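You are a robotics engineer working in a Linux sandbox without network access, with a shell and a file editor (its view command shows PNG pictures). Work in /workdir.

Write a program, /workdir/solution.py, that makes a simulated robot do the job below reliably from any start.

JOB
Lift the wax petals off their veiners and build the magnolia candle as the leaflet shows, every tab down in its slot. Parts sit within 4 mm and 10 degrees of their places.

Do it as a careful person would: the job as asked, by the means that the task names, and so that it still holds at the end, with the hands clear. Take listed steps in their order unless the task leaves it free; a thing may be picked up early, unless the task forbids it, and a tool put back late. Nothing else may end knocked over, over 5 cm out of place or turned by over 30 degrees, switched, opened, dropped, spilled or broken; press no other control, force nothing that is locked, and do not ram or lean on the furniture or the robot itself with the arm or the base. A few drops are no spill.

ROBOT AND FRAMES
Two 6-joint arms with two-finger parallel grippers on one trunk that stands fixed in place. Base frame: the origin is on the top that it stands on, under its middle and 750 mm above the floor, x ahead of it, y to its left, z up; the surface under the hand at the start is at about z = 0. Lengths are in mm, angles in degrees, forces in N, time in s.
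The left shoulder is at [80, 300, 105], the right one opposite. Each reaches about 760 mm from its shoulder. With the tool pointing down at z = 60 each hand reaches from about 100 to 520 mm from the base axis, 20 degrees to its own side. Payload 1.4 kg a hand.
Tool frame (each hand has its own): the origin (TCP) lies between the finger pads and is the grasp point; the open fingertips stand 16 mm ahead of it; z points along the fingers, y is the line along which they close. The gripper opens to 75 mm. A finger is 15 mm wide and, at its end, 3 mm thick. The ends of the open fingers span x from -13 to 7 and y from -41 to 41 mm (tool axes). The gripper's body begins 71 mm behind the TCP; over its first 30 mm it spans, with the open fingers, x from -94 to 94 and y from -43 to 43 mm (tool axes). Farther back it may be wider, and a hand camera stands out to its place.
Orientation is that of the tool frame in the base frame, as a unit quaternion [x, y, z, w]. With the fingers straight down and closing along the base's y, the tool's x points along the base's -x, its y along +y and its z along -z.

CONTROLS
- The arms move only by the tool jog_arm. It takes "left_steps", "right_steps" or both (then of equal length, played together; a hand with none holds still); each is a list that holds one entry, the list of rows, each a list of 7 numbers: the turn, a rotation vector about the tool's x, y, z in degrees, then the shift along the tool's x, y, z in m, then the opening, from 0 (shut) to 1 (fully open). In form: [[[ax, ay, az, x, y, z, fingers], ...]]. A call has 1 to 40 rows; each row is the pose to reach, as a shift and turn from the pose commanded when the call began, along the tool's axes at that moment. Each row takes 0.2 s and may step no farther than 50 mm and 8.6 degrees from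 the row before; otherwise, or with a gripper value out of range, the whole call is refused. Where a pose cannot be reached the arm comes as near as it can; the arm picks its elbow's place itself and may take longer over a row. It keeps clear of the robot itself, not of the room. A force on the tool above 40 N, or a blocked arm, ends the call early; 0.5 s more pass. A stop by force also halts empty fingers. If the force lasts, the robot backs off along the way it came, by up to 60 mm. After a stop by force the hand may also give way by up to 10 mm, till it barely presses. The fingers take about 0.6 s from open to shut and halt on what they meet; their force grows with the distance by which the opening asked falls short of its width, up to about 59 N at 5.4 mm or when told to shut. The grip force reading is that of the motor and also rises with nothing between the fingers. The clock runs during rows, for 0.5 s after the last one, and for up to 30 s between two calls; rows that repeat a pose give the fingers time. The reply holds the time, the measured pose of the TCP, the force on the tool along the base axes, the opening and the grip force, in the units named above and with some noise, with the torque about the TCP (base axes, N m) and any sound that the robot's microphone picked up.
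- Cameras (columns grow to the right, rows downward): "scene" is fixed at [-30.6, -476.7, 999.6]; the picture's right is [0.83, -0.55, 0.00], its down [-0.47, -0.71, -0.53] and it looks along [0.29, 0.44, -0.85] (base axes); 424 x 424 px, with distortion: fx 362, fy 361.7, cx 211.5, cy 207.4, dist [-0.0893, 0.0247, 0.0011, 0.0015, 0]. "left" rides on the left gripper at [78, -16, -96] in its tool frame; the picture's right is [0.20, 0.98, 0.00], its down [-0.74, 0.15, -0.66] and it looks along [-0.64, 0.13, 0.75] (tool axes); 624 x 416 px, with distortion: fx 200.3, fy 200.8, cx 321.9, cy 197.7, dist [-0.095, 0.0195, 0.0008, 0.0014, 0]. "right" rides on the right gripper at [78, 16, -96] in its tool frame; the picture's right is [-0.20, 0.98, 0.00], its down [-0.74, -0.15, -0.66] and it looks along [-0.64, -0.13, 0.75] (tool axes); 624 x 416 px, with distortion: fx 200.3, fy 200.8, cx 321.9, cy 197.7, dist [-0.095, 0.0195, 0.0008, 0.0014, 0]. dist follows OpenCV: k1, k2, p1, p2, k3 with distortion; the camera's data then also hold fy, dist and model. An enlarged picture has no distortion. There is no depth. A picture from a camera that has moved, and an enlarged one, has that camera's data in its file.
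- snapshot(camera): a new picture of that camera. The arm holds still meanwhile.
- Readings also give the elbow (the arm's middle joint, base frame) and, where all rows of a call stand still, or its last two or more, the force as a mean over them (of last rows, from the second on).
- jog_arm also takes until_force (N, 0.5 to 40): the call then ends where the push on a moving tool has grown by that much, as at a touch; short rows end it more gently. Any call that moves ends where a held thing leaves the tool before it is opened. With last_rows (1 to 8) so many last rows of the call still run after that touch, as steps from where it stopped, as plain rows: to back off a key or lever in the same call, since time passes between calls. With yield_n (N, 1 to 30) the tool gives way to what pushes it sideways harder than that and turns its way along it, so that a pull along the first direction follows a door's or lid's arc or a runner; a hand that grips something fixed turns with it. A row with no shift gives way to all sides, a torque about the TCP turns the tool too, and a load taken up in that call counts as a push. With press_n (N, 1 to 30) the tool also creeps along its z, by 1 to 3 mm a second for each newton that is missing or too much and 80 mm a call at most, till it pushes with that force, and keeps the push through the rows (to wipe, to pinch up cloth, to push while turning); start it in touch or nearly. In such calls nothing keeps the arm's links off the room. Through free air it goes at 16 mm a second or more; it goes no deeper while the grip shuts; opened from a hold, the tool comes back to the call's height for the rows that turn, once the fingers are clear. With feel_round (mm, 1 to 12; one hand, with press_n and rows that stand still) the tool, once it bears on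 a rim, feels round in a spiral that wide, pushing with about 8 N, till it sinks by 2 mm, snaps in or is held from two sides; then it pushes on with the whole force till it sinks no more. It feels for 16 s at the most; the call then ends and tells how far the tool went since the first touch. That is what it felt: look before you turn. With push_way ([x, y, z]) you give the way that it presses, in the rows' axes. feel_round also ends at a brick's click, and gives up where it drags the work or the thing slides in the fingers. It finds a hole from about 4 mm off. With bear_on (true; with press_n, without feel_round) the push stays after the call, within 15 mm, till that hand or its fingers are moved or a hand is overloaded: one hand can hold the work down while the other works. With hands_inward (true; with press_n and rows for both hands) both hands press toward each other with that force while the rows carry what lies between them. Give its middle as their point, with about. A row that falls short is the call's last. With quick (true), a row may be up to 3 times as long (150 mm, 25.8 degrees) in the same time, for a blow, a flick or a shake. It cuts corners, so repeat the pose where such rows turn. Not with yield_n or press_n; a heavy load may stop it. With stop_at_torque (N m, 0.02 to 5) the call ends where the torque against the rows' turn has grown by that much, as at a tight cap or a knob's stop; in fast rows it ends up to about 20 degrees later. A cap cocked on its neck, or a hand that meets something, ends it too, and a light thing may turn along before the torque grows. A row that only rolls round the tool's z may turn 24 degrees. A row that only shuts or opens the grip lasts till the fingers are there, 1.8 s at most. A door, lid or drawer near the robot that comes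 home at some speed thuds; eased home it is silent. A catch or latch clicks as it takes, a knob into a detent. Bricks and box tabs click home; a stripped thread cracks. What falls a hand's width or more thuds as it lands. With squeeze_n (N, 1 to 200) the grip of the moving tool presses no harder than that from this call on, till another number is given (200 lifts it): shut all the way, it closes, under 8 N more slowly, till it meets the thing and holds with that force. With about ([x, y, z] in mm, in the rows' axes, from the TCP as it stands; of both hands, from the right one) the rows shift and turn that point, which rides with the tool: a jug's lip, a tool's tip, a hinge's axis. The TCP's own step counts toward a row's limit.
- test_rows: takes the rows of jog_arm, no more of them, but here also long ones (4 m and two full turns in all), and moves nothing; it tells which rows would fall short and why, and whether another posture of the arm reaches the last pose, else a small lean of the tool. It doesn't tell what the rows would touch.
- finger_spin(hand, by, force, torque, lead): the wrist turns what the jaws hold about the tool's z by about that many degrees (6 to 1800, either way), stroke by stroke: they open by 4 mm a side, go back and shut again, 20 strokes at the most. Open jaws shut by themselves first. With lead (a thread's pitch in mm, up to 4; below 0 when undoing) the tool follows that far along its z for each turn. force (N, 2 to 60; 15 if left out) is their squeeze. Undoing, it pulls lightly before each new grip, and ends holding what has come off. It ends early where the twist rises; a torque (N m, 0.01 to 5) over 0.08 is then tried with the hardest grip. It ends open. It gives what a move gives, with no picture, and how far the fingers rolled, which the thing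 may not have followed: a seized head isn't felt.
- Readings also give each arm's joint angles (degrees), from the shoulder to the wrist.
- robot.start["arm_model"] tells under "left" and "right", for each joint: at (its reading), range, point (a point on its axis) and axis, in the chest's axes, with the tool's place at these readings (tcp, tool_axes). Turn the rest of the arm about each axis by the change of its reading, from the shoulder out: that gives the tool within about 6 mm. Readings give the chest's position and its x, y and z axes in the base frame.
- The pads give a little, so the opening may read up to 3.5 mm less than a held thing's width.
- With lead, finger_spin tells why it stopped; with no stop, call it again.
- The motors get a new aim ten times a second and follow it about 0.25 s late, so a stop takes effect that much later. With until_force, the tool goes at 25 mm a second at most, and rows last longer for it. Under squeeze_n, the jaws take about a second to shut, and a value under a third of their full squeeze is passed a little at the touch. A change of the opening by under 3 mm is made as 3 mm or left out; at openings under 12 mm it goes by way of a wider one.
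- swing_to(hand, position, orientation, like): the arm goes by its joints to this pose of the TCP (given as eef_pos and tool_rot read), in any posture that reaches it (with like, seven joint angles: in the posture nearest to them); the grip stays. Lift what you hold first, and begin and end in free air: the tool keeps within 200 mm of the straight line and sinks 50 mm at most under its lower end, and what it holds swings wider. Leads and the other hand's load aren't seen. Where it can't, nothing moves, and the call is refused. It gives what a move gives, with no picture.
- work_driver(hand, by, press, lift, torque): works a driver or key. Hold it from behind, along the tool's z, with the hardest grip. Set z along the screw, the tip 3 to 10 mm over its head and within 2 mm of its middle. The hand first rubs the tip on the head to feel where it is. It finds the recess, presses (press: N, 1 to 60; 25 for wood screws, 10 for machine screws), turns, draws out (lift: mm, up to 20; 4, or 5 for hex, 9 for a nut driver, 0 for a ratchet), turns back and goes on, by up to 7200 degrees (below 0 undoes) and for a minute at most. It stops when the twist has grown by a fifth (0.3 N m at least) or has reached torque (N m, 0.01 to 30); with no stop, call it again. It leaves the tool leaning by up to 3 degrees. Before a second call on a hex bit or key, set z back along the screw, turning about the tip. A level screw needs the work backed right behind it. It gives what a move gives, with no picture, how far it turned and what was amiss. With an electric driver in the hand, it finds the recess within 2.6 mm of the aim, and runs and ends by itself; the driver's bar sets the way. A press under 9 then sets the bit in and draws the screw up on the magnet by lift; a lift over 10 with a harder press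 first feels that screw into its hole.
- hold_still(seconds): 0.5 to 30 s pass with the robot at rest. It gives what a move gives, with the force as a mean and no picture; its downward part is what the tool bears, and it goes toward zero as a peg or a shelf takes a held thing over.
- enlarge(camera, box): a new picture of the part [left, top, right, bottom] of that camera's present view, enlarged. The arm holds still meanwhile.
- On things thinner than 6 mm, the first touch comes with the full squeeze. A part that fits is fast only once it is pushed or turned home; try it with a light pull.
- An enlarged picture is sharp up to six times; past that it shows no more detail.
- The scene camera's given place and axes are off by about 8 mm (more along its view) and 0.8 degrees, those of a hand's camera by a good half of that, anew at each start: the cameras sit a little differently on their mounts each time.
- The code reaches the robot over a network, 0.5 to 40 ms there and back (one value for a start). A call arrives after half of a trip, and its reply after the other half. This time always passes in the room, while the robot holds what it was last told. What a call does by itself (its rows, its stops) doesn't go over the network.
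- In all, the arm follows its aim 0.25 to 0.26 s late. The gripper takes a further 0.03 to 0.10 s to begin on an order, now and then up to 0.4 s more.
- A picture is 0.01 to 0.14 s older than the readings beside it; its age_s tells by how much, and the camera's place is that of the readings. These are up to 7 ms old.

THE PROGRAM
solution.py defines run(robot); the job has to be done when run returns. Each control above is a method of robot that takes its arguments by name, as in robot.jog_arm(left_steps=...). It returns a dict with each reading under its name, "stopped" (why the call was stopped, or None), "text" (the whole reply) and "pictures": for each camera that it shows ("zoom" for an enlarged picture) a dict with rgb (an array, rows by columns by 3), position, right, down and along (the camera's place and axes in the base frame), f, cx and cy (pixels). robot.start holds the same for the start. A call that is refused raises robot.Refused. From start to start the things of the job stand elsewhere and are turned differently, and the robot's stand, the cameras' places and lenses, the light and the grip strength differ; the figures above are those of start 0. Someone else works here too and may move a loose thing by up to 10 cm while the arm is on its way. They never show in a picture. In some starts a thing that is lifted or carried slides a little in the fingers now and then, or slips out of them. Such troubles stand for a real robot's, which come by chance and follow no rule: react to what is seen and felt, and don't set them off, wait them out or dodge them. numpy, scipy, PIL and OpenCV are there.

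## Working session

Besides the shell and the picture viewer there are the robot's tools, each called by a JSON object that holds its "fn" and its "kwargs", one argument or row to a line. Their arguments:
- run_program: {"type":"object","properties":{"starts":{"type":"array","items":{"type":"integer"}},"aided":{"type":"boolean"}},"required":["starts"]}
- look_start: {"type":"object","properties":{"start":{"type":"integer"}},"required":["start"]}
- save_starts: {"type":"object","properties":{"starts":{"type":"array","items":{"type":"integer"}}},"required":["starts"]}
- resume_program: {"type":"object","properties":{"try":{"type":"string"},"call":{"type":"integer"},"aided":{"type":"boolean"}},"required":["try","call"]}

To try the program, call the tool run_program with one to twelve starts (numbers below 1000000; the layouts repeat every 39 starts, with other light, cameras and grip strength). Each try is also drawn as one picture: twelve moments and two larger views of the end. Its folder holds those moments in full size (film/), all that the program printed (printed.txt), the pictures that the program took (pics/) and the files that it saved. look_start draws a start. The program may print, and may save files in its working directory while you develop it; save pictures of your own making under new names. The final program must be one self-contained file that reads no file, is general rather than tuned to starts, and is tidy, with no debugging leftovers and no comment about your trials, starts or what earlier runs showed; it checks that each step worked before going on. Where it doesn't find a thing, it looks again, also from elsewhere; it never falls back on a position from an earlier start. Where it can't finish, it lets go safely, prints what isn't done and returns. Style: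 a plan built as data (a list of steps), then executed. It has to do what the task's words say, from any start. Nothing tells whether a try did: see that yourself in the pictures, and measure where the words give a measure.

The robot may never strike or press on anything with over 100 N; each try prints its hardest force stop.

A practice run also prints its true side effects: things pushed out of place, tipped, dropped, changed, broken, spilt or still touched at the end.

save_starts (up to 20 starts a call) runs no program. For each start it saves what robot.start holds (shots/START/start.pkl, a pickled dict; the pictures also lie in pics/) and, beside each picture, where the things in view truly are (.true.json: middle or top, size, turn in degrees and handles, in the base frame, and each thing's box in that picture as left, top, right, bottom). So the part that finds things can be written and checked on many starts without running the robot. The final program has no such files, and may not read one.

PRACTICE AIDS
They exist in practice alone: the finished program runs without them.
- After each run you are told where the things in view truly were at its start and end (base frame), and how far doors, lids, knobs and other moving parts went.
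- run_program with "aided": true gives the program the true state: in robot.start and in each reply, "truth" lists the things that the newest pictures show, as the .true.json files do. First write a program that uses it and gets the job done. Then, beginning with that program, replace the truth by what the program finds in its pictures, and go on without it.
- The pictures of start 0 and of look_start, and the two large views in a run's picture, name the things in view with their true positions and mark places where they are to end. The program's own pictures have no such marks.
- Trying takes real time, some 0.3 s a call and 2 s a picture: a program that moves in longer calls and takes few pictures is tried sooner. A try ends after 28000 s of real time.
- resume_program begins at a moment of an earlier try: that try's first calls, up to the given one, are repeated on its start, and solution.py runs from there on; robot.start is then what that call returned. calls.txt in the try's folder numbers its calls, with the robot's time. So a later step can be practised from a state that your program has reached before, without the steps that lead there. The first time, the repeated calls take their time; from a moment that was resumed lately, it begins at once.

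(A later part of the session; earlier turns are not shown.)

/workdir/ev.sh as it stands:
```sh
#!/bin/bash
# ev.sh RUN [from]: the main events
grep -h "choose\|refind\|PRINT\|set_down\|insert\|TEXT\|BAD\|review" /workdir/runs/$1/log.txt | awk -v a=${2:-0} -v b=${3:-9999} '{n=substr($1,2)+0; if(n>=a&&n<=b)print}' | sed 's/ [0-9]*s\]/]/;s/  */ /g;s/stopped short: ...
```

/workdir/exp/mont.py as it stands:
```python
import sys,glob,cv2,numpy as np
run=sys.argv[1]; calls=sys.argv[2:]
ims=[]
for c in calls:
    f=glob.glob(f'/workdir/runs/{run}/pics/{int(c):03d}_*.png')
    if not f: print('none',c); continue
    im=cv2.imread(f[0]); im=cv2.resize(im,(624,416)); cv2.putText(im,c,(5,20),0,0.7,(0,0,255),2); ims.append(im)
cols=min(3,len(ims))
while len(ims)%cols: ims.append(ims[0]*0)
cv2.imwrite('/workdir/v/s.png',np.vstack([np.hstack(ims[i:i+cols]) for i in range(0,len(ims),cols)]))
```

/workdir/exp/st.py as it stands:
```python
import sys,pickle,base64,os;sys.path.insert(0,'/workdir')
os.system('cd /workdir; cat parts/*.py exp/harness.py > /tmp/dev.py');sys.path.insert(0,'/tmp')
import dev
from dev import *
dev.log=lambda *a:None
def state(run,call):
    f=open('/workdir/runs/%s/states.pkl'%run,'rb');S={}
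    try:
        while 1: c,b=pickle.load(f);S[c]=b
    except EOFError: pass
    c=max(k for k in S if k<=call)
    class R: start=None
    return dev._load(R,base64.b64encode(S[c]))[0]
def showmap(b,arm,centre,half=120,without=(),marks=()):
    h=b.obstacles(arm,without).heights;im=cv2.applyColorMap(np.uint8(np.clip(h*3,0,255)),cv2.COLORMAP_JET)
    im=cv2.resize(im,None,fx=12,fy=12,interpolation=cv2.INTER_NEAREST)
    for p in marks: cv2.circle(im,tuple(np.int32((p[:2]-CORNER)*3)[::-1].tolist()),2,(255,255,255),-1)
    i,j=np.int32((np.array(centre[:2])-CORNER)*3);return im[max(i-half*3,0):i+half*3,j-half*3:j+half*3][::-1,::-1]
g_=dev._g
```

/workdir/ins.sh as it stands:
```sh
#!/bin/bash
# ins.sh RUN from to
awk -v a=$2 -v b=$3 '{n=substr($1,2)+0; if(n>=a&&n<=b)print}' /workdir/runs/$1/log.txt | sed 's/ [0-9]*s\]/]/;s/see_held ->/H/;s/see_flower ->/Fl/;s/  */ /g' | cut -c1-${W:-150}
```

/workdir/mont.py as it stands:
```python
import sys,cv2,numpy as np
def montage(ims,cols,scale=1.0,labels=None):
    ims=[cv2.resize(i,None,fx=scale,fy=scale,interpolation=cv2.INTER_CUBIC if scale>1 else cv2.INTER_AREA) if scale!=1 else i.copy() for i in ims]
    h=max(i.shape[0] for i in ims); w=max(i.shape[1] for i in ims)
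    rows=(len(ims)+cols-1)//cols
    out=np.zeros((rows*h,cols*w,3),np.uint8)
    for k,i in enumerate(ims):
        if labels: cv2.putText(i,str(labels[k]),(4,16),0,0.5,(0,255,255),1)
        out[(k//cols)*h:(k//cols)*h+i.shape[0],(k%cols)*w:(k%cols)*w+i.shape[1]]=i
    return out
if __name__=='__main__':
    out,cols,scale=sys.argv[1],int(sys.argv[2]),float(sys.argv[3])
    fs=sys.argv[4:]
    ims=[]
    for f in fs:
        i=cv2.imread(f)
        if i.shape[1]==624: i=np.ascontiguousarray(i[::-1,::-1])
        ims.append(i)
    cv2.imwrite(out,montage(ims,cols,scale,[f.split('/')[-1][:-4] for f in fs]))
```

```bash
cd /workdir && W=170 ./ins.sh 064_start50 570 610; echo; W=170 ./ins.sh 064_start49 283 300; W=170 ./ins.sh 064_start49 372 380
```

```text
[570] settle -> [ 0.02 0.13 -0.75 0.38 0.04 0.19]
[571] Fl 0.42 [ 0.06 -0.08 -0.07 1.91 -0.35 -0.5 ]
[571] H 0.75 w 38.00 A phi 26 side 1 at [16.19 0.28 31.26] foot [12.71 -0.39 3.06] yaw 0 tilt -7.9 roll -0.1 F [-0.6 -1.2 -0.8]
[574] settle -> [ 0.01 0.49 1.23 0.17 -0.12 0.78]
[575] Fl 0.51 [ 0.05 0.07 -0.15 1.65 -0.12 -1.05]
[575] H 0.71 w 38.00 A phi 26 side -0 at [16.19 0.38 31.27] foot [0.42 0.46 2.79] yaw -1 tilt -0.9 roll 0.5 F [-0.3 -2.1 0.1]
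[577] Fl 0.51 [ 0.03 0.1 -0.07 1.32 -0.46 -0.85]
[577] H 0.68 w 38.00 A phi 26 side -0 at [16.25 0.35 31.28] foot [-0.59 -0.26 -2.87] yaw -1 tilt -0.1 roll -0.1 F [-1.6 -0.8 -0.4]
[577] enter -> True 0
[579] Fl 0.49 [ 0.17 0.17 -0.11 0.99 -0.13 -1.35]
[579] H 0.70 w 38.00 A phi 29 side -0 at [15.29 0.53 32.13] foot [ 4.94 0.11 -7.5 ] yaw 1 tilt 1.8 roll 0.1 F [ 0.5 -0.4 3.6]
[581] Fl 0.44 [-0.1 -0.02 -0.03 0.2 0.99 -0.57]
[581] H 0.61 w 38.00 A phi 32 side -0 at [15.15 0.58 31.78] foot [ 4.56 0.31 -6.74] yaw -1 tilt 2.2 roll 1.0 F [3.4 2.1 2.4]
[583] Fl 0.39 [-0.22 -0.06 0.02 0.18 0.72 -0.63]
[583] H 0.63 w 38.00 A phi 39 side 0 at [13.99 0.81 31.6 ] foot [ 3.3 0.85 -6.12] yaw -1 tilt 5.2 roll 0.1 F [4.1 3.3 2.5]
[585] Fl 0.39 [-0.24 0.06 -0.01 0.3 0.77 -0.76]
[585] H 0.63 w 38.00 A phi 47 side -1 at [14.98 0.6 30.23] foot [ 1.76 0.05 -4.13] yaw 2 tilt 5.0 roll 0.1 F [3.2 1.5 3.1]
[585] PRINT seat pink petal 3 of 5: the pink petal won't go down in its slot
[585] back_off 38.00
[588] set_down [220.28 30. 7.86] yaw 180 tilt 59.8 roll 0.0
[592] settle -> [-0.13 0.81 0.22 0.66 -0.39 0.27]
[594] take_stock pink petal cpu 138 pics 205
[594] review 8
[596] Fl 0.46 [ 0.56 -0.07 -0.2 1.88 -0.18 1.98]
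[596] check_seated -> white 2 0.77 [0.28 0.5 0.6 ] ok | white 0 0.81 [0.29 1.63 1.66] ok | white 3 0.75 [0.59 1. 0.83] ok | white 1 0.81 [0.27 0.66 1. ] ok | white 4 0.79
[599] inspect -> right pink petal True 0.78 [223.16 28.71 10.85] yaw 176 tilt 56.8 roll -0.3 low 2.46 true [206.0, 33.0, 2.0] yaw 178.0 tilt 59
[604] choose -> pink petal None [223.16 28.71 10.85] left A phi 28 side 0 at [24.5 0. 31.94] cost 6.6 left 6.6
[608] measure -> 0.87 [221.18 27.14 8.78] yaw 176 tilt 58.1 roll 0.7 low 0.59
[609] settle -> [ 0.29 -0.31 -0.24 0.3 1.19 0.33]
[610] measure -> 0.83 [220.73 26.57 8.8 ] yaw 176 tilt 58.4 roll 0.9 low 0.63

[283] settle -> [-0.14 0.6 0.25 -0.04 -0.19 -0.25]
[284] Fl 0.59 [ 0.06 -0.01 0.12 -0.51 1.1 -1.15]
[284] H 0.86 w 53.90 B phi 8 side 1 at [31.98 0.14 20.47] foot [-0.7 -1.28 4.26] yaw -0 tilt 0.2 roll -0.6 F [-0.2 0.3 0.9]
[286] Fl 0.60 [-0. 0. 0.16 -0.91 0.57 -1.24]
[286] H 0.90 w 53.90 B phi 8 side 1 at [32.02 0.14 20.49] foot [ 0.46 0.1 -4.31] yaw -0 tilt -0.7 roll 1.1 F [-1. 0.8 0.1]
[286] enter -> True 0
[288] Fl 0.65 [-0.05 -0.13 0.04 -0.25 -0.52 -0.65]
[288] H 0.91 w 53.90 B phi 8 side 1 at [31.96 0.15 20.41] foot [ 0.24 0.09 -10.63] yaw 0 tilt -0.2 roll -0.0 F [2.8 0.3 1.7]
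[290] Fl 0.64 [-0.07 -0.04 0.04 -0.14 0.33 -1.38]
[290] H 0.88 w 54.00 B phi 8 side 1 at [31.96 0.15 20.37] foot [ 0.29 0. -10.6 ] yaw 0 tilt -0.1 roll -0.1 F [-0.2 0.3 4.2]
[293] Fl 0.58 [-0.11 -0.07 0.25 -0.81 0.44 -0.97]
[293] check_seated -> white 1 0.89 [2.64 2.96 0.71] BAD true [316.0, 303.0, 39.0] yaw 108.0 tilt 4
[293] review 1
[295] Fl 0.54 [ 0.04 0.44 -0.31 -2.19 0.34 0.4 ]
[295] check_seated -> white 1 0.81 [0.15 0.86 0.94] ok true [316.0, 303.0, 39.0] yaw 108.0 tilt 4
[295] take_stock white petal cpu 69 pics 115
[297] choose -> white petal None [150.73 262.64 13.18] left A phi 16 side 0 at [34.34 0. 20.83] cost 3.6 left 2.2
[300] measure -> 0.90 [149.36 263.5 13.12] yaw -65 tilt 39.3 roll -0.3 low 1.47
[372] Fl 0.50 [ 0.3 0.75 0.35 -1.42 0.96 -0.47]
[372] check_seated -> white 2 0.85 [1.01 1.17 1.19] ok true [273.0, 245.0, 39.0] yaw -180.0 tilt 4
[372] review 5
[374] Fl 0.47 [ 0.19 0.7 0.1 -1.77 1.65 0.4 ]
[374] check_seated -> white 0 0.74 [1.38 4.11 3.01] BAD | white 3 0.81 [-0.08 0.47 0.77] ok | white 1 0.74 [1.1 2.46 2.58] ok | white 4 0.84 [0.41 2.23 2.21] ok | white 2
[376] Fl 0.57 [-0.14 1. -0.1 -0.79 -0.83 -1.32]
[376] check_seated -> white 0 0.86 [2.55 3. 0.67] BAD true [385.0, 281.0, 39.0] yaw 36.0 tilt 4
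[378] Fl 0.47 [ 0.53 0.44 -0.52 -1.59 0.01 0.29]
[378] check_seated -> white 0 0.77 [0.27 1.45 1.21] ok true [385.0, 281.0, 39.0] yaw 36.0 tilt 4
[378] take_stock heart cpu 90 pics 144
[380] choose -> heart None [ 99.46 157.83 12.6 ] left B phi 0 side 0 at [-0.25 -0.43 8. ] cost 1.0 left 1.0
```

{"fn": "run_program", "kwargs": {
  "starts": [55,56,57,58,59,60,61,62,63],
  "aided": true
}}

```text
start 55: the program ran to its end; ended at 1310 s after 805 calls; force stops 0; side effects: none; picture: runs/065_start55/film.png
truly, at the start (base frame, mm): large white petal middle [258.0, 320.0, 7.0], turned -77.0 degrees; large white petal middle [195.0, 181.0, 2.0], turned 94.0 degrees; large white petal middle [137.0, 462.0, 15.0], turned 101.0 degrees; large white petal middle [428.0, 363.0, 15.0], turned -144.0 degrees; large white petal middle [441.0, 268.0, 2.0], turned 51.0 degrees; small pink petal middle [509.0, -115.0, 2.0], turned -118.0 degrees; small pink petal middle [207.0, 33.0, 2.0], turned -171.0 degrees; small pink petal middle [322.0, -286.0, 2.0], turned -84.0 degrees; small pink petal middle [332.0, 28.0, 2.0], turned -153.0 degrees; small pink petal middle [461.0, 182.0, 2.0], turned 31.0 degrees; yellow candle heart middle [427.0, 28.0, 26.0], turned -57.0 degrees; large casting veiner middle [399.0, 345.0, 19.0], turned 0.0 degrees; peg block middle [395.0, -225.0, 8.0], turned -90.0 degrees; large casting veiner middle [294.0, 315.0, 19.0], turned 0.0 degrees; large casting veiner middle [399.0, 430.0, 19.0], turned 0.0 degrees; small casting veiner middle [392.0, -140.0, 22.0], turned 0.0 degrees
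truly, at the end (base frame, mm): large white petal middle [385.0, 181.0, 39.0], turned 36.0 degrees; large white petal middle [316.0, 87.0, 39.0], turned -108.0 degrees; large white petal middle [274.0, 145.0, 39.0], turned -180.0 degrees; large white petal middle [316.0, 204.0, 39.0], turned 108.0 degrees; large white petal middle [385.0, 109.0, 39.0], turned -36.0 degrees; small pink petal middle [346.0, 179.0, 52.0], turned 72.0 degrees; small pink petal middle [306.0, 124.0, 52.0], turned -144.0 degrees; small pink petal middle [346.0, 111.0, 52.0], turned -72.0 degrees; small pink petal middle [306.0, 166.0, 52.0], turned 144.0 degrees; small pink petal middle [371.0, 145.0, 52.0], turned 0.0 degrees; yellow candle heart middle [335.0, 145.0, 50.0], turned -40.0 degrees; large casting veiner middle [148.0, 471.0, 19.0], turned 22.0 degrees; large casting veiner middle [274.0, 400.0, 19.0], turned 0.0 degrees; small casting veiner middle [267.0, -195.0, 22.0], turned 0.0 degrees; large casting veiner middle [298.0, 336.0, 19.0], turned -28.0 degrees; peg block middle [395.0, -225.0, 8.0], turned -90.0 degrees
The magnolia candle is built.

start 56: the program ran to its end; ended at 1162 s after 684 calls; force stops 0; side effects: none; picture: runs/065_start56/film.png
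truly, at the start (base frame, mm): large white petal middle [191.0, 13.0, 2.0], turned -31.0 degrees; large white petal middle [165.0, 370.0, 2.0], turned 175.0 degrees; large white petal middle [172.0, 143.0, 2.0], turned -103.0 degrees; large white petal middle [169.0, 265.0, 2.0], turned -93.0 degrees; large white petal middle [493.0, 324.0, 2.0], turned 146.0 degrees; small pink petal middle [535.0, -203.0, 2.0], turned 5.0 degrees; small pink petal middle [342.0, -88.0, 2.0], turned -155.0 degrees; small pink petal middle [124.0, -42.0, 2.0], turned 19.0 degrees; small pink petal middle [256.0, -387.0, 2.0], turned 152.0 degrees; small pink petal middle [560.0, -289.0, 2.0], turned -145.0 degrees; yellow candle heart middle [184.0, -81.0, 26.0], turned 14.0 degrees; large casting veiner middle [399.0, 330.0, 19.0], turned 0.0 degrees; large casting veiner middle [399.0, 245.0, 19.0], turned 0.0 degrees; peg block middle [395.0, -325.0, 8.0], turned -90.0 degrees; small casting veiner middle [392.0, -240.0, 22.0], turned 0.0 degrees; large casting veiner middle [274.0, 300.0, 19.0], turned 0.0 degrees
truly, at the end (base frame, mm): large white petal middle [316.0, -13.0, 39.0], turned -108.0 degrees; large white petal middle [273.0, 45.0, 39.0], turned 180.0 degrees; large white petal middle [385.0, 9.0, 39.0], turned -36.0 degrees; large white petal middle [316.0, 104.0, 39.0], turned 108.0 degrees; large white petal middle [385.0, 81.0, 39.0], turned 36.0 degrees; small pink petal middle [346.0, 11.0, 52.0], turned -72.0 degrees; small pink petal middle [371.0, 45.0, 52.0], turned 0.0 degrees; small pink petal middle [346.0, 79.0, 52.0], turned 72.0 degrees; small pink petal middle [306.0, 24.0, 52.0], turned -144.0 degrees; small pink petal middle [306.0,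 66.0, 52.0], turned 144.0 degrees; yellow candle heart middle [335.0, 45.0, 50.0], turned 56.0 degrees; large casting veiner middle [274.0, 385.0, 19.0], turned 0.0 degrees; small casting veiner middle [267.0, -295.0, 22.0], turned 0.0 degrees; large casting veiner middle [274.0, 300.0, 19.0], turned 0.0 degrees; small casting veiner middle [267.0, -210.0, 22.0], turned 0.0 degrees; large casting veiner middle [274.0, 215.0, 19.0], turned 0.0 degrees
The magnolia candle is built.

start 57: the program ran to its end; ended at 1575 s after 919 calls; force stops 0; side effects: none; picture: runs/065_start57/film.png
truly, at the start (base frame, mm): large white petal middle [193.0, 42.0, 2.0], turned -111.0 degrees; large white petal middle [187.0, 211.0, 11.0], turned -62.0 degrees; large white petal middle [305.0, 379.0, 2.0], turned 80.0 degrees; large white petal middle [481.0, 186.0, 2.0], turned -179.0 degrees; large white petal middle [582.0, 232.0, 2.0], turned -69.0 degrees; small pink petal middle [365.0, -191.0, 2.0], turned -156.0 degrees; small pink petal middle [496.0, -296.0, 2.0], turned -33.0 degrees; small pink petal middle [209.0, -332.0, 2.0], turned -12.0 degrees; small pink petal middle [175.0, -48.0, 2.0], turned 170.0 degrees; small pink petal middle [453.0, -220.0, 2.0], turned -104.0 degrees; yellow candle heart middle [241.0, -175.0, 26.0], turned 82.0 degrees; small casting veiner middle [392.0, -255.0, 22.0], turned 0.0 degrees; small casting veiner middle [392.0, -340.0, 22.0], turned 0.0 degrees; large casting veiner middle [399.0, 230.0, 19.0], turned 0.0 degrees; large casting veiner middle [274.0, 285.0, 19.0], turned 0.0 degrees; small casting veiner middle [267.0, -310.0, 22.0], turned 0.0 degrees
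truly, at the end (base frame, mm): large white petal middle [385.0, -91.0, 39.0], turned -36.0 degrees; large white petal middle [385.0, -19.0, 39.0], turned 36.0 degrees; large white petal middle [316.0, -113.0, 39.0], turned -108.0 degrees; large white petal middle [273.0, -55.0, 39.0], turned -180.0 degrees; large white petal middle [316.0, 3.0, 39.0], turned 108.0 degrees; small pink petal middle [306.0, -76.0, 52.0], turned -144.0 degrees; small pink petal middle [371.0, -55.0, 52.0], turned 0.0 degrees; small pink petal middle [346.0, -89.0, 52.0], turned -72.0 degrees; small pink petal middle [346.0, -21.0, 52.0], turned 72.0 degrees; small pink petal middle [306.0, -34.0, 52.0], turned 144.0 degrees; yellow candle heart middle [335.0, -55.0, 50.0], turned 2.0 degrees; small casting veiner middle [267.0, -395.0, 22.0], turned 0.0 degrees; small casting veiner middle [267.0, -310.0, 22.0], turned 0.0 degrees; large casting veiner middle [274.0, 285.0, 19.0], turned 0.0 degrees; small casting veiner middle [267.0, -225.0, 22.0], turned 0.0 degrees; peg block middle [395.0, -425.0, 8.0], turned -90.0 degrees
seat white petal 5 of 5: something is in the left hand's way
seat pink petal 2 of 5: the right arm stopped short: stopped in row 21 (right hand): the held thing left the tool; the commanded pose is now the measured one
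seat pink petal 5 of 5: something is in the right hand's way
The magnolia candle is built.

start 58: the program ran to its end; ended at 1146 s after 690 calls; force stops 0; side effects: none; picture: runs/065_start58/film.png
truly, at the start (base frame, mm): large white petal middle [314.0, 53.0, 2.0], turned 10.0 degrees; large white petal middle [423.0, 62.0, 2.0], turned 165.0 degrees; large white petal middle [187.0, 118.0, 2.0], turned -38.0 degrees; large white petal middle [553.0, 216.0, 2.0], turned -48.0 degrees; large white petal middle [440.0, 314.0, 2.0], turned -151.0 degrees; small pink petal middle [337.0, -251.0, 9.0], turned -5.0 degrees; small pink petal middle [487.0, -453.0, 2.0], turned -169.0 degrees; small pink petal middle [120.0, -111.0, 2.0], turned 51.0 degrees; small pink petal middle [224.0, 57.0, 2.0], turned 87.0 degrees; small pink petal middle [96.0, -429.0, 2.0], turned -22.0 degrees; yellow candle heart middle [439.0, -157.0, 26.0], turned -111.0 degrees; small casting veiner middle [392.0, -255.0, 22.0], turned 0.0 degrees; small casting veiner middle [392.0, -340.0, 22.0], turned 0.0 degrees; large casting veiner middle [399.0, 230.0, 19.0], turned 0.0 degrees; large casting veiner middle [274.0, 285.0, 19.0], turned 0.0 degrees; small casting veiner middle [267.0, -310.0, 22.0], turned 0.0 degrees
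truly, at the end (base frame, mm): large white petal middle [316.0, -114.0, 39.0], turned -108.0 degrees; large white petal middle [385.0, -19.0, 39.0], turned 36.0 degrees; large white petal middle [385.0, -91.0, 39.0], turned -36.0 degrees; large white petal middle [273.0, -55.0, 39.0], turned -180.0 degrees; large white petal middle [316.0, 3.0, 39.0], turned 108.0 degrees; small pink petal middle [346.0, -21.0, 52.0], turned 72.0 degrees; small pink petal middle [306.0, -34.0, 52.0], turned 144.0 degrees; small pink petal middle [306.0, -76.0, 52.0], turned -144.0 degrees; small pink petal middle [347.0, -89.0, 52.0], turned -72.0 degrees; small pink petal middle [371.0, -55.0, 52.0], turned 0.0 degrees; yellow candle heart middle [335.0, -55.0, 50.0], turned -113.0 degrees; small casting veiner middle [267.0, -395.0, 22.0], turned 0.0 degrees; small casting veiner middle [267.0, -310.0, 22.0], turned 0.0 degrees; large casting veiner middle [274.0, 285.0, 19.0], turned 0.0 degrees; small casting veiner middle [267.0, -225.0, 22.0], turned 0.0 degrees; peg block middle [395.0, -425.0, 8.0], turned -90.0 degrees
The magnolia candle is built.

start 59: the program ran to its end; ended at 1216 s after 709 calls; force stops 0; side effects: none; picture: runs/065_start59/film.png
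truly, at the start (base frame, mm): large white petal middle [470.0, -8.0, 2.0], turned 112.0 degrees; large white petal middle [149.0, 95.0, 2.0], turned -114.0 degrees; large white petal middle [286.0, 283.0, 27.0], turned 3.0 degrees; large white petal middle [352.0, 414.0, 2.0], turned 38.0 degrees; large white petal middle [389.0, 291.0, 11.0], turned -163.0 degrees; small pink petal middle [218.0, -158.0, 2.0], turned -128.0 degrees; small pink petal middle [166.0, -381.0, 2.0], turned -148.0 degrees; small pink petal middle [457.0, -291.0, 2.0], turned 144.0 degrees; small pink petal middle [491.0, -413.0, 2.0], turned 31.0 degrees; small pink petal middle [150.0, -247.0, 2.0], turned -96.0 degrees; yellow candle heart middle [463.0, -144.0, 26.0], turned -17.0 degrees; large casting veiner middle [388.0, 264.0, 19.0], turned -27.0 degrees; large casting veiner middle [276.0, 282.0, 19.0], turned 3.0 degrees; small casting veiner middle [267.0, -395.0, 22.0], turned 0.0 degrees; large casting veiner middle [399.0, 145.0, 19.0], turned 0.0 degrees; large casting veiner middle [274.0, 200.0, 19.0], turned 0.0 degrees
truly, at the end (base frame, mm): large white petal middle [385.0, -19.0, 39.0], turned 36.0 degrees; large white petal middle [385.0, -91.0, 39.0], turned -36.0 degrees; large white petal middle [316.0, -114.0, 39.0], turned -108.0 degrees; large white petal middle [273.0, -55.0, 39.0], turned -180.0 degrees; large white petal middle [316.0, 3.0, 39.0], turned 108.0 degrees; small pink petal middle [346.0, -21.0, 52.0], turned 72.0 degrees; small pink petal middle [371.0, -55.0, 52.0], turned 0.0 degrees; small pink petal middle [306.0, -76.0, 52.0], turned -144.0 degrees; small pink petal middle [306.0, -34.0, 52.0], turned 144.0 degrees; small pink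 petal middle [347.0, -89.0, 52.0], turned -72.0 degrees; yellow candle heart middle [335.0, -55.0, 50.0], turned 25.0 degrees; small casting veiner middle [267.0, -395.0, 22.0], turned 0.0 degrees; small casting veiner middle [267.0, -310.0, 22.0], turned 0.0 degrees; large casting veiner middle [276.0, 282.0, 19.0], turned 3.0 degrees; small casting veiner middle [267.0, -225.0, 22.0], turned 0.0 degrees; large casting veiner middle [274.0, 200.0, 19.0], turned 0.0 degrees
seat white petal 4 of 5: the left arm stopped short: stopped in row 7 (left hand): the held thing left the tool; the commanded pose is now the measured one
The magnolia candle is built.

start 60: the program ran to its end; ended at 1214 s after 719 calls; force stops 0; side effects: none; picture: runs/065_start60/film.png
truly, at the start (base frame, mm): large white petal middle [547.0, 410.0, 2.0], turned 89.0 degrees; large white petal middle [464.0, 111.0, 2.0], turned -98.0 degrees; large white petal middle [139.0, 487.0, 5.0], turned -98.0 degrees; large white petal middle [381.0, 535.0, 2.0], turned 166.0 degrees; large white petal middle [373.0, 437.0, 19.0], turned 28.0 degrees; small pink petal middle [494.0, -36.0, 2.0], turned 81.0 degrees; small pink petal middle [515.0, -274.0, 2.0], turned -148.0 degrees; small pink petal middle [307.0, -284.0, 2.0], turned -144.0 degrees; small pink petal middle [217.0, 242.0, 2.0], turned 70.0 degrees; small pink petal middle [388.0, 13.0, 2.0], turned 171.0 degrees; yellow candle heart middle [42.0, -99.0, 26.0], turned -168.0 degrees; peg block middle [395.0, -225.0, 8.0], turned -90.0 degrees; large casting veiner middle [180.0, 477.0, 19.0], turned 14.0 degrees; small casting veiner middle [392.0, -140.0, 22.0], turned 0.0 degrees; small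 casting veiner middle [267.0, -195.0, 22.0], turned 0.0 degrees; small casting veiner middle [267.0, -110.0, 22.0], turned 0.0 degrees
truly, at the end (base frame, mm): large white petal middle [316.0, 203.0, 39.0], turned 108.0 degrees; large white petal middle [274.0, 145.0, 39.0], turned 180.0 degrees; large white petal middle [385.0, 181.0, 39.0], turned 36.0 degrees; large white petal middle [316.0, 86.0, 39.0], turned -108.0 degrees; large white petal middle [385.0, 109.0, 39.0], turned -36.0 degrees; small pink petal middle [306.0, 124.0, 52.0], turned -144.0 degrees; small pink petal middle [371.0, 145.0, 52.0], turned 0.0 degrees; small pink petal middle [347.0, 179.0, 52.0], turned 72.0 degrees; small pink petal middle [306.0, 166.0, 52.0], turned 144.0 degrees; small pink petal middle [346.0, 111.0, 52.0], turned -72.0 degrees; yellow candle heart middle [335.0, 145.0, 50.0], turned 75.0 degrees; large casting veiner middle [181.0, 476.0, 19.0], turned 14.0 degrees; large casting veiner middle [274.0, 400.0, 19.0], turned 0.0 degrees; small casting veiner middle [267.0, -195.0, 22.0], turned 0.0 degrees; large casting veiner middle [274.0, 315.0, 19.0], turned 0.0 degrees; peg block middle [395.0, -225.0, 8.0], turned -90.0 degrees
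The magnolia candle is built.

start 61: the program ran to its end; ended at 1297 s after 787 calls; force stops 0; side effects: none; picture: runs/065_start61/film.png
truly, at the start (base frame, mm): large white petal middle [405.0, 98.0, 2.0], turned -20.0 degrees; large white petal middle [103.0, 17.0, 2.0], turned -39.0 degrees; large white petal middle [215.0, 377.0, 9.0], turned -40.0 degrees; large white petal middle [308.0, 151.0, 2.0], turned -169.0 degrees; large white petal middle [366.0, 374.0, 2.0], turned 127.0 degrees; small pink petal middle [106.0, 118.0, 2.0], turned -93.0 degrees; small pink petal middle [194.0, -82.0, 2.0], turned 34.0 degrees; small pink petal middle [400.0, -225.0, 2.0], turned -169.0 degrees; small pink petal middle [547.0, -285.0, 2.0], turned 53.0 degrees; yellow candle heart middle [413.0, 34.0, 26.0], turned 57.0 degrees; large casting veiner middle [349.0, 280.0, 19.0], turned 0.0 degrees; small casting veiner middle [342.0, -290.0, 22.0], turned 0.0 degrees; peg block middle [345.0, -375.0, 8.0], turned -90.0 degrees; small casting veiner middle [342.0, -205.0, 22.0], turned 0.0 degrees; large casting veiner middle [349.0, 195.0, 19.0], turned 0.0 degrees; large casting veiner middle [250.0, 342.0, 19.0], turned -6.0 degrees
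truly, at the end (base frame, mm): large white petal middle [266.0, 53.0, 39.0], turned 108.0 degrees; large white petal middle [335.0, -41.0, 39.0], turned -36.0 degrees; large white petal middle [224.0, -5.0, 39.0], turned -180.0 degrees; large white petal middle [335.0, 31.0, 39.0], turned 36.0 degrees; large white petal middle [266.0, -63.0, 39.0], turned -108.0 degrees; small pink petal middle [256.0, 16.0, 52.0], turned 144.0 degrees; small pink petal middle [256.0, -26.0, 52.0], turned -144.0 degrees; small pink petal middle [321.0, -5.0, 52.0], turned 0.0 degrees; small pink petal middle [296.0, -39.0, 52.0], turned -72.0 degrees; small pink petal middle [296.0, 29.0, 52.0], turned 72.0 degrees; yellow candle heart middle [285.0, -5.0, 50.0], turned 1.0 degrees; large casting veiner middle [250.0, 342.0, 19.0], turned -6.0 degrees; small casting veiner middle [217.0, -345.0, 22.0], turned 0.0 degrees; large casting veiner middle [224.0, 250.0, 19.0], turned 0.0 degrees; small casting veiner middle [217.0, -260.0, 22.0], turned 0.0 degrees; peg block middle [345.0, -375.0, 8.0], turned -90.0 degrees
seat white petal 5 of 5: the white petal can't be made out between the fingers
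seat pink petal 5 of 5: the pink petal isn't where it was
The magnolia candle is built.

start 62: the program ran to its end; ended at 1198 s after 705 calls; force stops 0; side effects: none; picture: runs/065_start62/film.png
truly, at the start (base frame, mm): large white petal middle [17.0, 136.0, 2.0], turned 47.0 degrees; large white petal middle [493.0, 175.0, 2.0], turned -34.0 degrees; large white petal middle [153.0, -23.0, 2.0], turned -43.0 degrees; large white petal middle [334.0, 46.0, 6.0], turned 153.0 degrees; large white petal middle [325.0, 245.0, 13.0], turned -51.0 degrees; small pink petal middle [95.0, -166.0, 2.0], turned 30.0 degrees; small pink petal middle [335.0, -211.0, 2.0], turned 61.0 degrees; small pink petal middle [152.0, -191.0, 2.0], turned 117.0 degrees; small pink petal middle [445.0, -178.0, 2.0], turned -2.0 degrees; small pink petal middle [399.0, -227.0, 2.0], turned 92.0 degrees; yellow candle heart middle [368.0, -592.0, 26.0], turned 11.0 degrees; small casting veiner middle [342.0, -305.0, 22.0], turned 0.0 degrees; large casting veiner middle [324.0, 219.0, 19.0], turned -7.0 degrees; small casting veiner middle [342.0, -390.0, 22.0], turned 0.0 degrees; large casting veiner middle [224.0, 235.0, 19.0], turned 0.0 degrees; small casting veiner middle [217.0, -275.0, 22.0], turned 0.0 degrees
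truly, at the end (base frame, mm): large white petal middle [335.0, -69.0, 39.0], turned 36.0 degrees; large white petal middle [266.0, -163.0, 39.0], turned -108.0 degrees; large white petal middle [335.0, -141.0, 39.0], turned -36.0 degrees; large white petal middle [223.0, -105.0, 39.0], turned 180.0 degrees; large white petal middle [266.0, -47.0, 39.0], turned 108.0 degrees; small pink petal middle [296.0, -139.0, 52.0], turned -72.0 degrees; small pink petal middle [256.0, -84.0, 52.0], turned 144.0 degrees; small pink petal middle [297.0, -71.0, 52.0], turned 72.0 degrees; small pink petal middle [256.0, -126.0, 52.0], turned -144.0 degrees; small pink petal middle [321.0, -105.0, 52.0], turned 0.0 degrees; yellow candle heart middle [285.0, -105.0, 50.0], turned -87.0 degrees; small casting veiner middle [217.0, -445.0, 22.0], turned 0.0 degrees; small casting veiner middle [217.0, -360.0, 22.0], turned 0.0 degrees; large casting veiner middle [224.0, 235.0, 19.0], turned 0.0 degrees; small casting veiner middle [217.0, -275.0, 22.0], turned 0.0 degrees; small casting veiner middle [342.0, -390.0, 22.0], turned 0.0 degrees
The magnolia candle is built.

start 63: the program ran to its end; ended at 1212 s after 692 calls; force stops 0; side effects: none; picture: runs/065_start63/film.png
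truly, at the start (base frame, mm): large white petal middle [465.0, -74.0, 2.0], turned -114.0 degrees; large white petal middle [193.0, 28.0, 2.0], turned -109.0 degrees; large white petal middle [157.0, 196.0, 2.0], turned -99.0 degrees; large white petal middle [198.0, -135.0, 2.0], turned -108.0 degrees; large white petal middle [393.0, 372.0, 2.0], turned 123.0 degrees; small pink petal middle [215.0, -40.0, 2.0], turned 91.0 degrees; small pink petal middle [453.0, -193.0, 2.0], turned 16.0 degrees; small pink petal middle [150.0, -341.0, 2.0], turned 85.0 degrees; small pink petal middle [361.0, -157.0, 2.0], turned 31.0 degrees; small pink petal middle [481.0, -279.0, 2.0], turned -102.0 degrees; yellow candle heart middle [565.0, -404.0, 26.0], turned -151.0 degrees; small casting veiner middle [392.0, -255.0, 22.0], turned 0.0 degrees; small casting veiner middle [392.0, -340.0, 22.0], turned 0.0 degrees; large casting veiner middle [399.0, 230.0, 19.0], turned 0.0 degrees; large casting veiner middle [274.0, 285.0, 19.0], turned 0.0 degrees; small casting veiner middle [267.0, -310.0, 22.0], turned 0.0 degrees
truly, at the end (base frame, mm): large white petal middle [273.0, -55.0, 39.0], turned -180.0 degrees; large white petal middle [385.0, -91.0, 39.0], turned -36.0 degrees; large white petal middle [316.0, -113.0, 39.0], turned -108.0 degrees; large white petal middle [316.0, 3.0, 39.0], turned 108.0 degrees; large white petal middle [385.0, -19.0, 39.0], turned 36.0 degrees; small pink petal middle [371.0, -55.0, 52.0], turned 0.0 degrees; small pink petal middle [347.0, -89.0, 52.0], turned -72.0 degrees; small pink petal middle [306.0, -76.0, 52.0], turned -144.0 degrees; small pink petal middle [346.0, -21.0, 52.0], turned 72.0 degrees; small pink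 petal middle [306.0, -34.0, 52.0], turned 144.0 degrees; yellow candle heart middle [335.0, -55.0, 50.0], turned -94.0 degrees; small casting veiner middle [267.0, -395.0, 22.0], turned 0.0 degrees; small casting veiner middle [267.0, -310.0, 22.0], turned 0.0 degrees; large casting veiner middle [274.0, 285.0, 19.0], turned 0.0 degrees; small casting veiner middle [267.0, -225.0, 22.0], turned 0.0 degrees; peg block middle [395.0, -425.0, 8.0], turned -90.0 degrees
seat pink petal 5 of 5: the pink petal isn't where it was
The magnolia candle is built.
```

```bash
cd /workdir && W=150 ./ev.sh 065_start55 | head -50; ls runs/065_start55/pics | wc -l; ls runs/065_start55/pics | sed -n 1,12p; cat shot.py | head -30
```

```text
[135] C pink None [363 30 15] left B phi 28 side 0 cost 11 left 11.9
[149] set_down [ 191 -156 7] yaw 120 tilt 59 roll 0.0
[159] C pink None [455 159 11 ] left A phi 88 side 0 TAB cost 14 left 11.9
[172] set_down [279 479 7] yaw 120 tilt 59 roll 0.0
[194] C white None [439 238 12 ] left A phi 67 side 0 TAB cost 8 left 5.4
[205] set_down [150 -5 11] yaw -120 tilt 39 roll 0.0
[215] C white None [276 346 14] left A phi 21 side -18 PUSH [-33 58 0 ] cost 20 left 5.4
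[229] C white None [233 381 14] left A phi 8 side 0 cost 5 left 5.4
[241] insert 0 white left A phi 8 side 0
[257] C white None [210 149 12] left B phi 8 side 0 cost 4 left 4.3
[269] insert 3 white left B phi 10 side -3
[289] C white None [149 -5 14] left A phi 40 side 0 cost 3 left 3.3
[302] insert 4 white left A phi 40 side -0
[333] C white None [164 434 20] left B phi 55 side 19 TAB cost 5 left 2.2
[344] set_down [194 137 11] yaw 90 tilt 39 roll 0.0
[352] C white None [193 138 14] left B phi 0 side 0 cost 2 left 2.2
[364] insert 2 white left B phi 0 side 1
[382] C white None [475 362 12] left B phi -35 side -46 TAB cost 13 left 1.1
[391] set_down [383 -19 16] yaw 150 tilt 39 roll 32.0
[401] C white None [378 -25 13] left B phi 32 side 0 cost 2 left 1.1
[412] set_down [117 -62 11] yaw 60 tilt 39 roll 0.0
[423] C white None [117 -59 16] left B phi 0 side 0 cost 1 left 1.1
[437] insert 1 white left B phi -0 side -0
[460] check_seated -> white 1 0 [2 2 0] BAD true [316.0, 204.0, 39] yaw 108 tilt 4
[460] review 1
[462] review 5
[464] C heart None [437 18 11] left B phi 0 side 0 cost 1 left 1.0
[475] insert 0 heart left B phi 1 side 0
[490] C pink None [ 191 -152 15] left B phi 28 side 0 cost 11 left 11.9
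[504] insert 1 pink left B phi 28 side 0
[527] C pink None [237 29 14] left A phi 34 side 0 cost 10 left 10.3
[540] insert 4 pink left A phi 33 side -1
[565] C pink 1 [ 5 17 36] left B phi -26 side 0 cost 9 left 9.1
[577] insert 2 pink left B phi -26 side -2
[599] C pink 4 [ 5 -17 36] left A phi 4 side 0 cost 6 left 6.7
[619] insert 3 pink left A phi 4 side -0
[636] C pink None [279 481 9] left A phi 34 side 0 cost 4 left 4.3
[651] insert 0 pink left A phi 34 side -0
[667] C pink None [ 320 -273 9] right B phi 46 side 0 cost 4 left 3.1
[680] set_down [220 95 7] yaw -150 tilt 59 roll 0.0
[687] C pink None [219 94 11] left A phi 28 side 0 cost 3 left 3.1
[703] insert 4 pink left A phi 28 side 1
[733] C pink None [ 524 -107 7] right B phi 34 side 0 cost 3 left 1.9
[748] set_down [107 75 7] yaw -30 tilt 59 roll 0.0
[757] C pink None [107 74 14] right A phi 34 side 0 cost 1 left 1.9
[770] insert 1 pink right A phi 34 side -1
[795] review 11
[798] check_seated -> white 0 0 [0 0 0] ok | white 3 0 [0 0 0] ok | white 4 0 [0 0 0] ok | white 2 0 [-0 0 0 ] ok | white 1 0 [0 0 0 ] BAD | heart 0 0
[802] check_seated -> white 1 0 [2 2 0] BAD true [316.0, 204.0, 39] yaw 108 tilt 4
[805] PRINT The magnolia candle is built.
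522
000_left.json
000_left.png
000_right.json
000_right.png
000_scene.json
000_scene.png
002_left.json
002_left.png
006_right.json
006_right.png
010_left.json
010_left.png
#!/usr/bin/env python3
"""shot.py RUN call call ... [-n no overlay] [-s scale] [-c cols]"""
import sys,pickle,cv2,numpy as np,glob
from mont import montage
def load(run):
    out={}
    with open((run if run.startswith('/') else '/workdir/runs/'+run)+'/shots.pkl','rb') as f:
        while 1:
            try: r=pickle.load(f);out[r['call']]=r
            except EOFError: return out
def image(r,overlay=True,scale=1):
    im=cv2.resize(cv2.imdecode(r['jpg'],1),None,fx=scale,fy=scale,interpolation=cv2.INTER_CUBIC)
    if overlay:
        for c,f in zip([(255,0,0),(0,0,255),(0,255,255),(255,255,0),(255,0,255)]*9,r['fits']):
            for u in f['uv']: cv2.circle(im,tuple(np.round(((u+.5)*scale-.5)*16).astype(int)),14,c,-1,cv2.LINE_AA,4)
    return np.ascontiguousarray(im[::-1,::-1])
if __name__=='__main__':
    a=sys.argv[1:];ov='-n' not in a;a=[x for x in a if x!='-n'];sc,cols=1,3
    if '-s' in a: i=a.index('-s');sc=float(a[i+1]);del a[i:i+2]
    if '-c' in a: i=a.index('-c');cols=int(a[i+1]);del a[i:i+2]
    ims=[];lab=[]
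    for x in a:
        if '_' in x or '/' in x: S=load(x);continue
        c=max(k for k in S if k<=int(x));ims.append(image(S[c],ov,sc));lab.append('%d '%c+' '.join('%.2f'%f['score'] for f in S[c]['fits']))
    cv2.imwrite('/workdir/v/s.png',montage(ims,min(cols,len(ims)),1,lab))
```

```bash
cd /workdir && W=190 ./ins.sh 065_start55 176 242; python3 shot.py 065_start55 192 212 215 219 221 228 -c 3
```

```text
[177] take_stock pink petal cpu 36 pics 70
[179] inspect -> left pink petal True 0.80 [279.08 481.05 9.83] yaw 121 tilt 56.6 roll 0.5 low 1.39 true [247.0, 502.0, 2.0] yaw 123.0 tilt 59
[179] take_stock heart cpu 37 pics 71
[184] inspect -> left heart True 0.55 [437.54 18.48 11.67] yaw 3 tilt 0.1 roll -0.0 low -1.24 true [427.0, 28.0, 26.0] yaw -57.0 tilt 0
[184] take_stock white petal cpu 38 pics 73
[186] inspect -> left white petal True 0.92 [210.28 149.88 12.67] yaw 93 tilt 38.8 roll 0.3 low 0.96 true [195.0, 181.0, 2.0] yaw 94.0 tilt 39
[188] inspect -> left white petal True 0.90 [439.01 238.58 12.8 ] yaw 50 tilt 39.2 roll 0.1 low 1.15 true [441.0, 268.0, 2.0] yaw 51.0 tilt 39
[190] inspect -> left white petal True 0.75 [276.35 346.57 14.86] yaw -100 tilt 34.5 roll 33.6 low 1.11 true [258.0, 320.0, 7.0] yaw -77.0 tilt 46
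[192] inspect -> left white petal True 0.81 [164.41 434.5 20.14] yaw 111 tilt 24.4 roll -25.0 low 6.59 true [137.0, 462.0, 15.0] yaw 101.0 tilt 35
[194] inspect -> left white petal True 0.76 [475.57 362.88 12.46] yaw -153 tilt 8.3 roll 53.7 low 1.05 true [428.0, 363.0, 15.0] yaw -144.0 tilt 55
[194] choose -> white petal None [439.01 238.58 12.8 ] left A phi 67 side 0 at [ -0.71 0. -11.57] TAB cost 8.1 left 5.4
[198] measure -> 0.86 [438.88 235.72 10.79] yaw 50 tilt 39.3 roll 0.6 low -0.89
[199] settle -> [ 0.07 0.1 -0.24 0.51 -1.41 -0.24]
[200] measure -> 0.84 [439.16 234.88 10.71] yaw 50 tilt 39.2 roll 0.6 low -0.97
[202] settle -> [ 0.58 0.09 -0.1 -0.68 -0.07 -0.63]
[202] close_on [-16. 21. 106. 46. 25. -64.] A phi 67 side -0 at [ -1.06 -0.56 -10.51] F [-0.3 0.5 0.3]
[205] H 0.54 w 9.20 A phi 68 side 0 at [ -1. -0.68 -10.15] F [-0.3 0. -2.7]
[205] set_down [150.21 -5.92 11.64] yaw -120 tilt 39.4 roll 0.0
[208] settle -> [-0.21 -0.04 -0.15 -1.01 -0.9 -0.66]
[210] take_stock white petal cpu 52 pics 81
[213] inspect -> left white petal True 0.89 [149.41 -5.25 14.98] yaw -120 tilt 37.8 roll -0.2 low 3.15 true [128.0, -27.0, 2.0] yaw -118.0 tilt 39
[215] choose -> white petal None [276.35 346.57 14.86] left A phi 21 side -18 at [68.4 19.38 17.94] PUSH [-33.5 58.02 0. ] cost 20.0 left 5.4
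[218] measure -> 0.72 [277. 345.02 13.22] yaw -99 tilt 33.7 roll 33.8 low -0.05
[219] settle -> [ 0.02 -0.16 0.24 0.59 0.71 1.59]
[220] measure -> 0.66 [277.35 344.55 12.54] yaw -99 tilt 33.4 roll 33.8 low -0.58
[221] settle -> [ 0.16 -0.07 -0.13 -0.15 0.05 0.19]
[227] take_stock white petal cpu 61 pics 84
[229] inspect -> left white petal True 0.83 [233.39 381.84 14.98] yaw -93 tilt 38.7 roll -0.6 low 3.23 true [214.0, 355.0, 2.0] yaw -91.0 tilt 39
[229] take_stock white petal cpu 62 pics 85
[229] choose -> white petal None [233.39 381.84 14.98] left A phi 8 side 0 at [33.4 0. 20.56] cost 5.4 left 5.4
[232] measure -> 0.92 [233.23 380.31 12.95] yaw -93 tilt 39.3 roll -1.0 low 1.25
[234] settle -> [-0.02 0.3 0.47 0.27 -0.93 0.77]
[235] measure -> 0.92 [233.57 379.93 12.43] yaw -92 tilt 39.1 roll -1.0 low 0.71
[238] settle -> [ 0.13 0.74 0.1 -0.14 -0.69 -0.45]
[238] close_on [-27. -2. 145. 56. 27. 61.] A phi 8 side 1 at [32.6 0.28 20.47] F [ 0.4 -0.6 -0.7]
[241] H 0.83 w 54.10 A phi 8 side 0 at [32.85 0. 20.82] F [ 0.4 0.1 -2.1]
[241] insert 0 white petal left A phi 8 side 0 at [32.85 0. 20.82]
```

View /workdir/v/s.png

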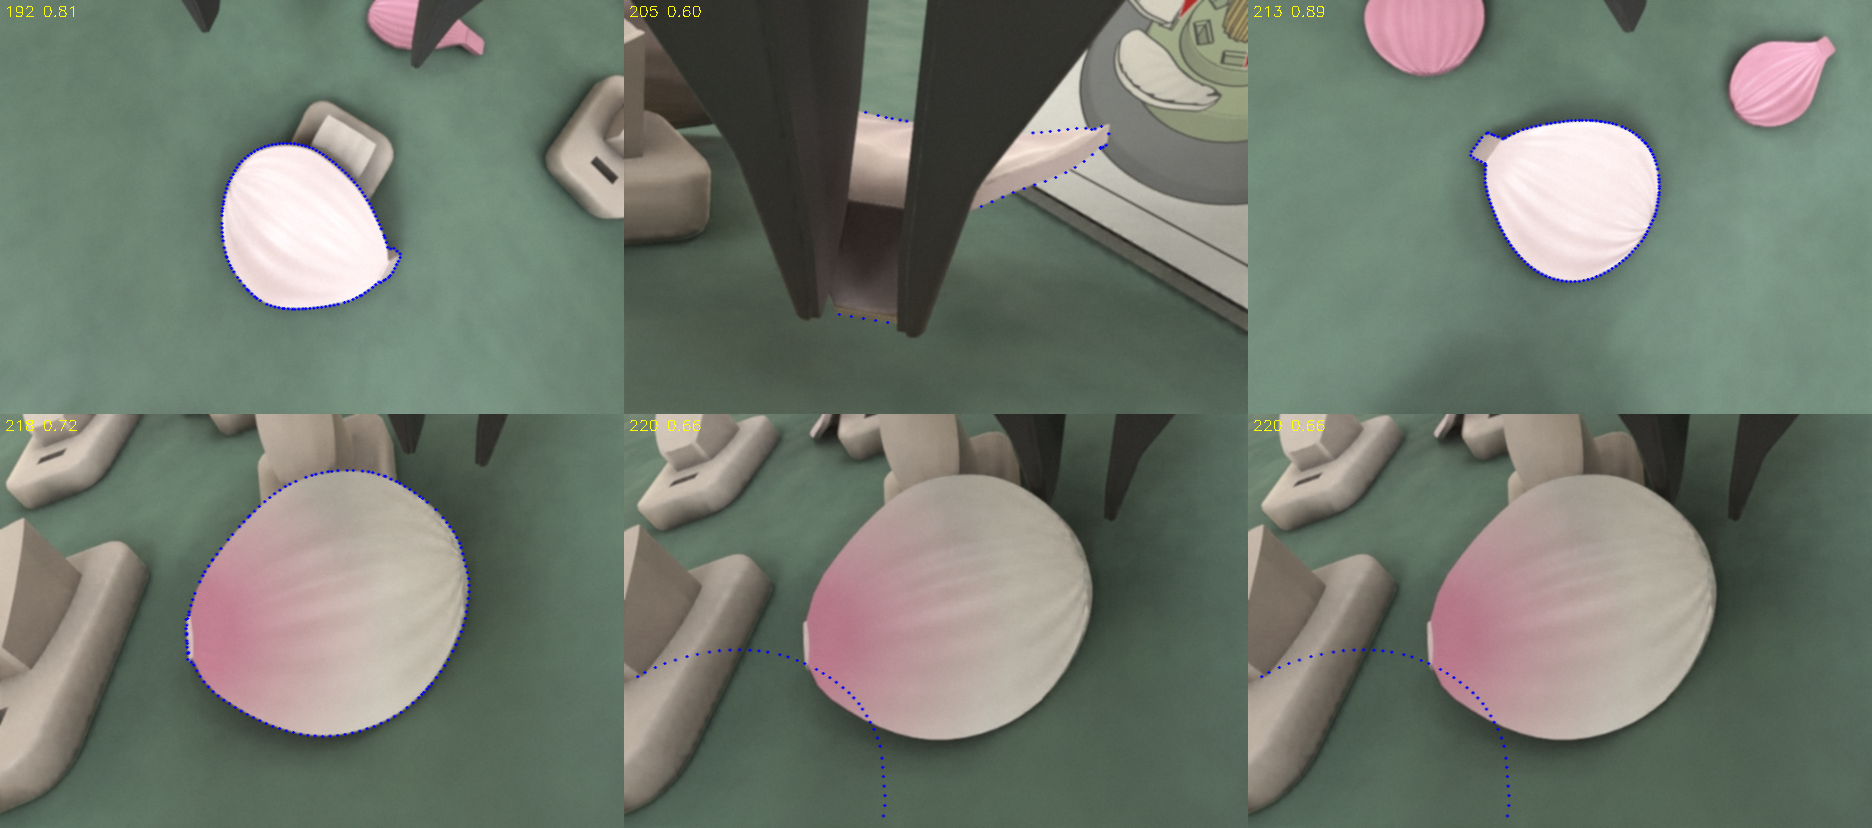

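```bash
cd /workdir/exp && cat q16.py; N=14 python3 q16.py 065_start55 210 w 276 346
```

```text
from st import *
import time
P=builtins.print
run,call,kn=sys.argv[1],int(sys.argv[2]),sys.argv[3];near=np.array(list(map(float,sys.argv[4:6])))
b=state(run,call);K={'w':WHITE,'p':PINK,'h':HEART}[kn]
part=min(b.loose(K),key=lambda p:norm(p.estimate.pose[:2,3]-near));P(part.estimate.pose[:3,3].round(),dev._att(part.estimate.pose))
t=time.time();b.replan(K);P("replan %.1f"%(time.time()-t))
onward=b.planner.taking+np.minimum(b.planner.values(b.taken(K))[0],400)
R=[r for r in b.takings(part,onward)+b.pushings(part,onward) if r.cost<np.inf]
for r in sorted(R,key=lambda r:r.cost)[:int(os.environ.get('N',10))]:
    T=[grasping_pose(K,part.estimate.pose,r.grasp,h) for h in (HOVER,0)]
    q=r.arm.solve(np.array(T));route=b.obstacles(r.arm).route(q[0],r.grasp.opening)
    P(r.arm.name,"%.1f"%r.cost,"w",r.grasp.width,r.grasp.opening,g_(r.grasp.pose)[:20],r.stroke if r.stroke is None else r.stroke.round(),q[1].round(),"route",route is not None)
cv2.imwrite('/workdir/v/m.png',showmap(b,b.arms[0],part.middle,120,[part],surface(K,part.estimate.pose)[::3]))
[276. 347.  15.] yaw -100 tilt 34.5 roll 33.6
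replan 6.1
left 20.0 w 0 14 A phi 21 side -18 at [-33.  58.   0.] [-18.  -7. 137.  40.  14.  13.] route True
left 20.4 w 0 14 A phi 21 side -18 at [-38.  66.   0.] [-14.  -7. 136.  41.  13. -14.] route True
left 21.2 w 0 14 A phi 21 side -18 at [ -0. -67.   0.] [ -2. -25. 154.  38.  10.  89.] route True
left 23.5 w 0 14 B phi -4 side -14 at [ -0. -67.   0.] [  2. -31. 156.  35.  33. -82.] route True
left 23.9 w 0 14 B phi -4 side -14 at [ 38. -66.   0.] [ -8. -24. 152.  39.  36. -34.] route True
left 24.5 w 0 14 A phi 28 side 6 at [ [ -0. -67.   0.] [ 15. -48. 166.  26. -10.  71.] route True
left 25.8 w 0 14 B phi 21 side -18 at [ 34. -58.   0.] [ 15. -23. 148.  40.   5. -15.] route True
left 26.1 w 0 14 B phi 21 side -18 at [ 38. -66.   0.] [ 18. -24. 148.  40.   4. -13.] route True
left 26.5 w 0 14 A phi 21 side -18 at [ 23. -40.   0.] [ -5. -33. 157.  43.  11.  86.] route True
left 26.7 w 0 14 A phi 21 side -18 at [ 19. -32.   0.] [ -5. -26. 152.  41.  11.  56.] route True
left 26.9 w 0 14 A phi 42 side -15 at [ 23. -40.   0.] [ 21. -26. 149.  47. -16.  78.] route True
left 27.1 w 0 14 A phi 42 side -15 at [ 19. -32.   0.] [ 18. -26. 149.  46. -15.  75.] route True
left 27.4 w 0 14 A phi 34 side -34 at [ 23. -40.   0.] [  6. -14. 142.  56.  -1.  95.] route True
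left 27.7 w 0 14 A phi 21 side -18 at [ -0. -37.   0.] [ -2. -25. 154.  38.  10.  89.] route True
```

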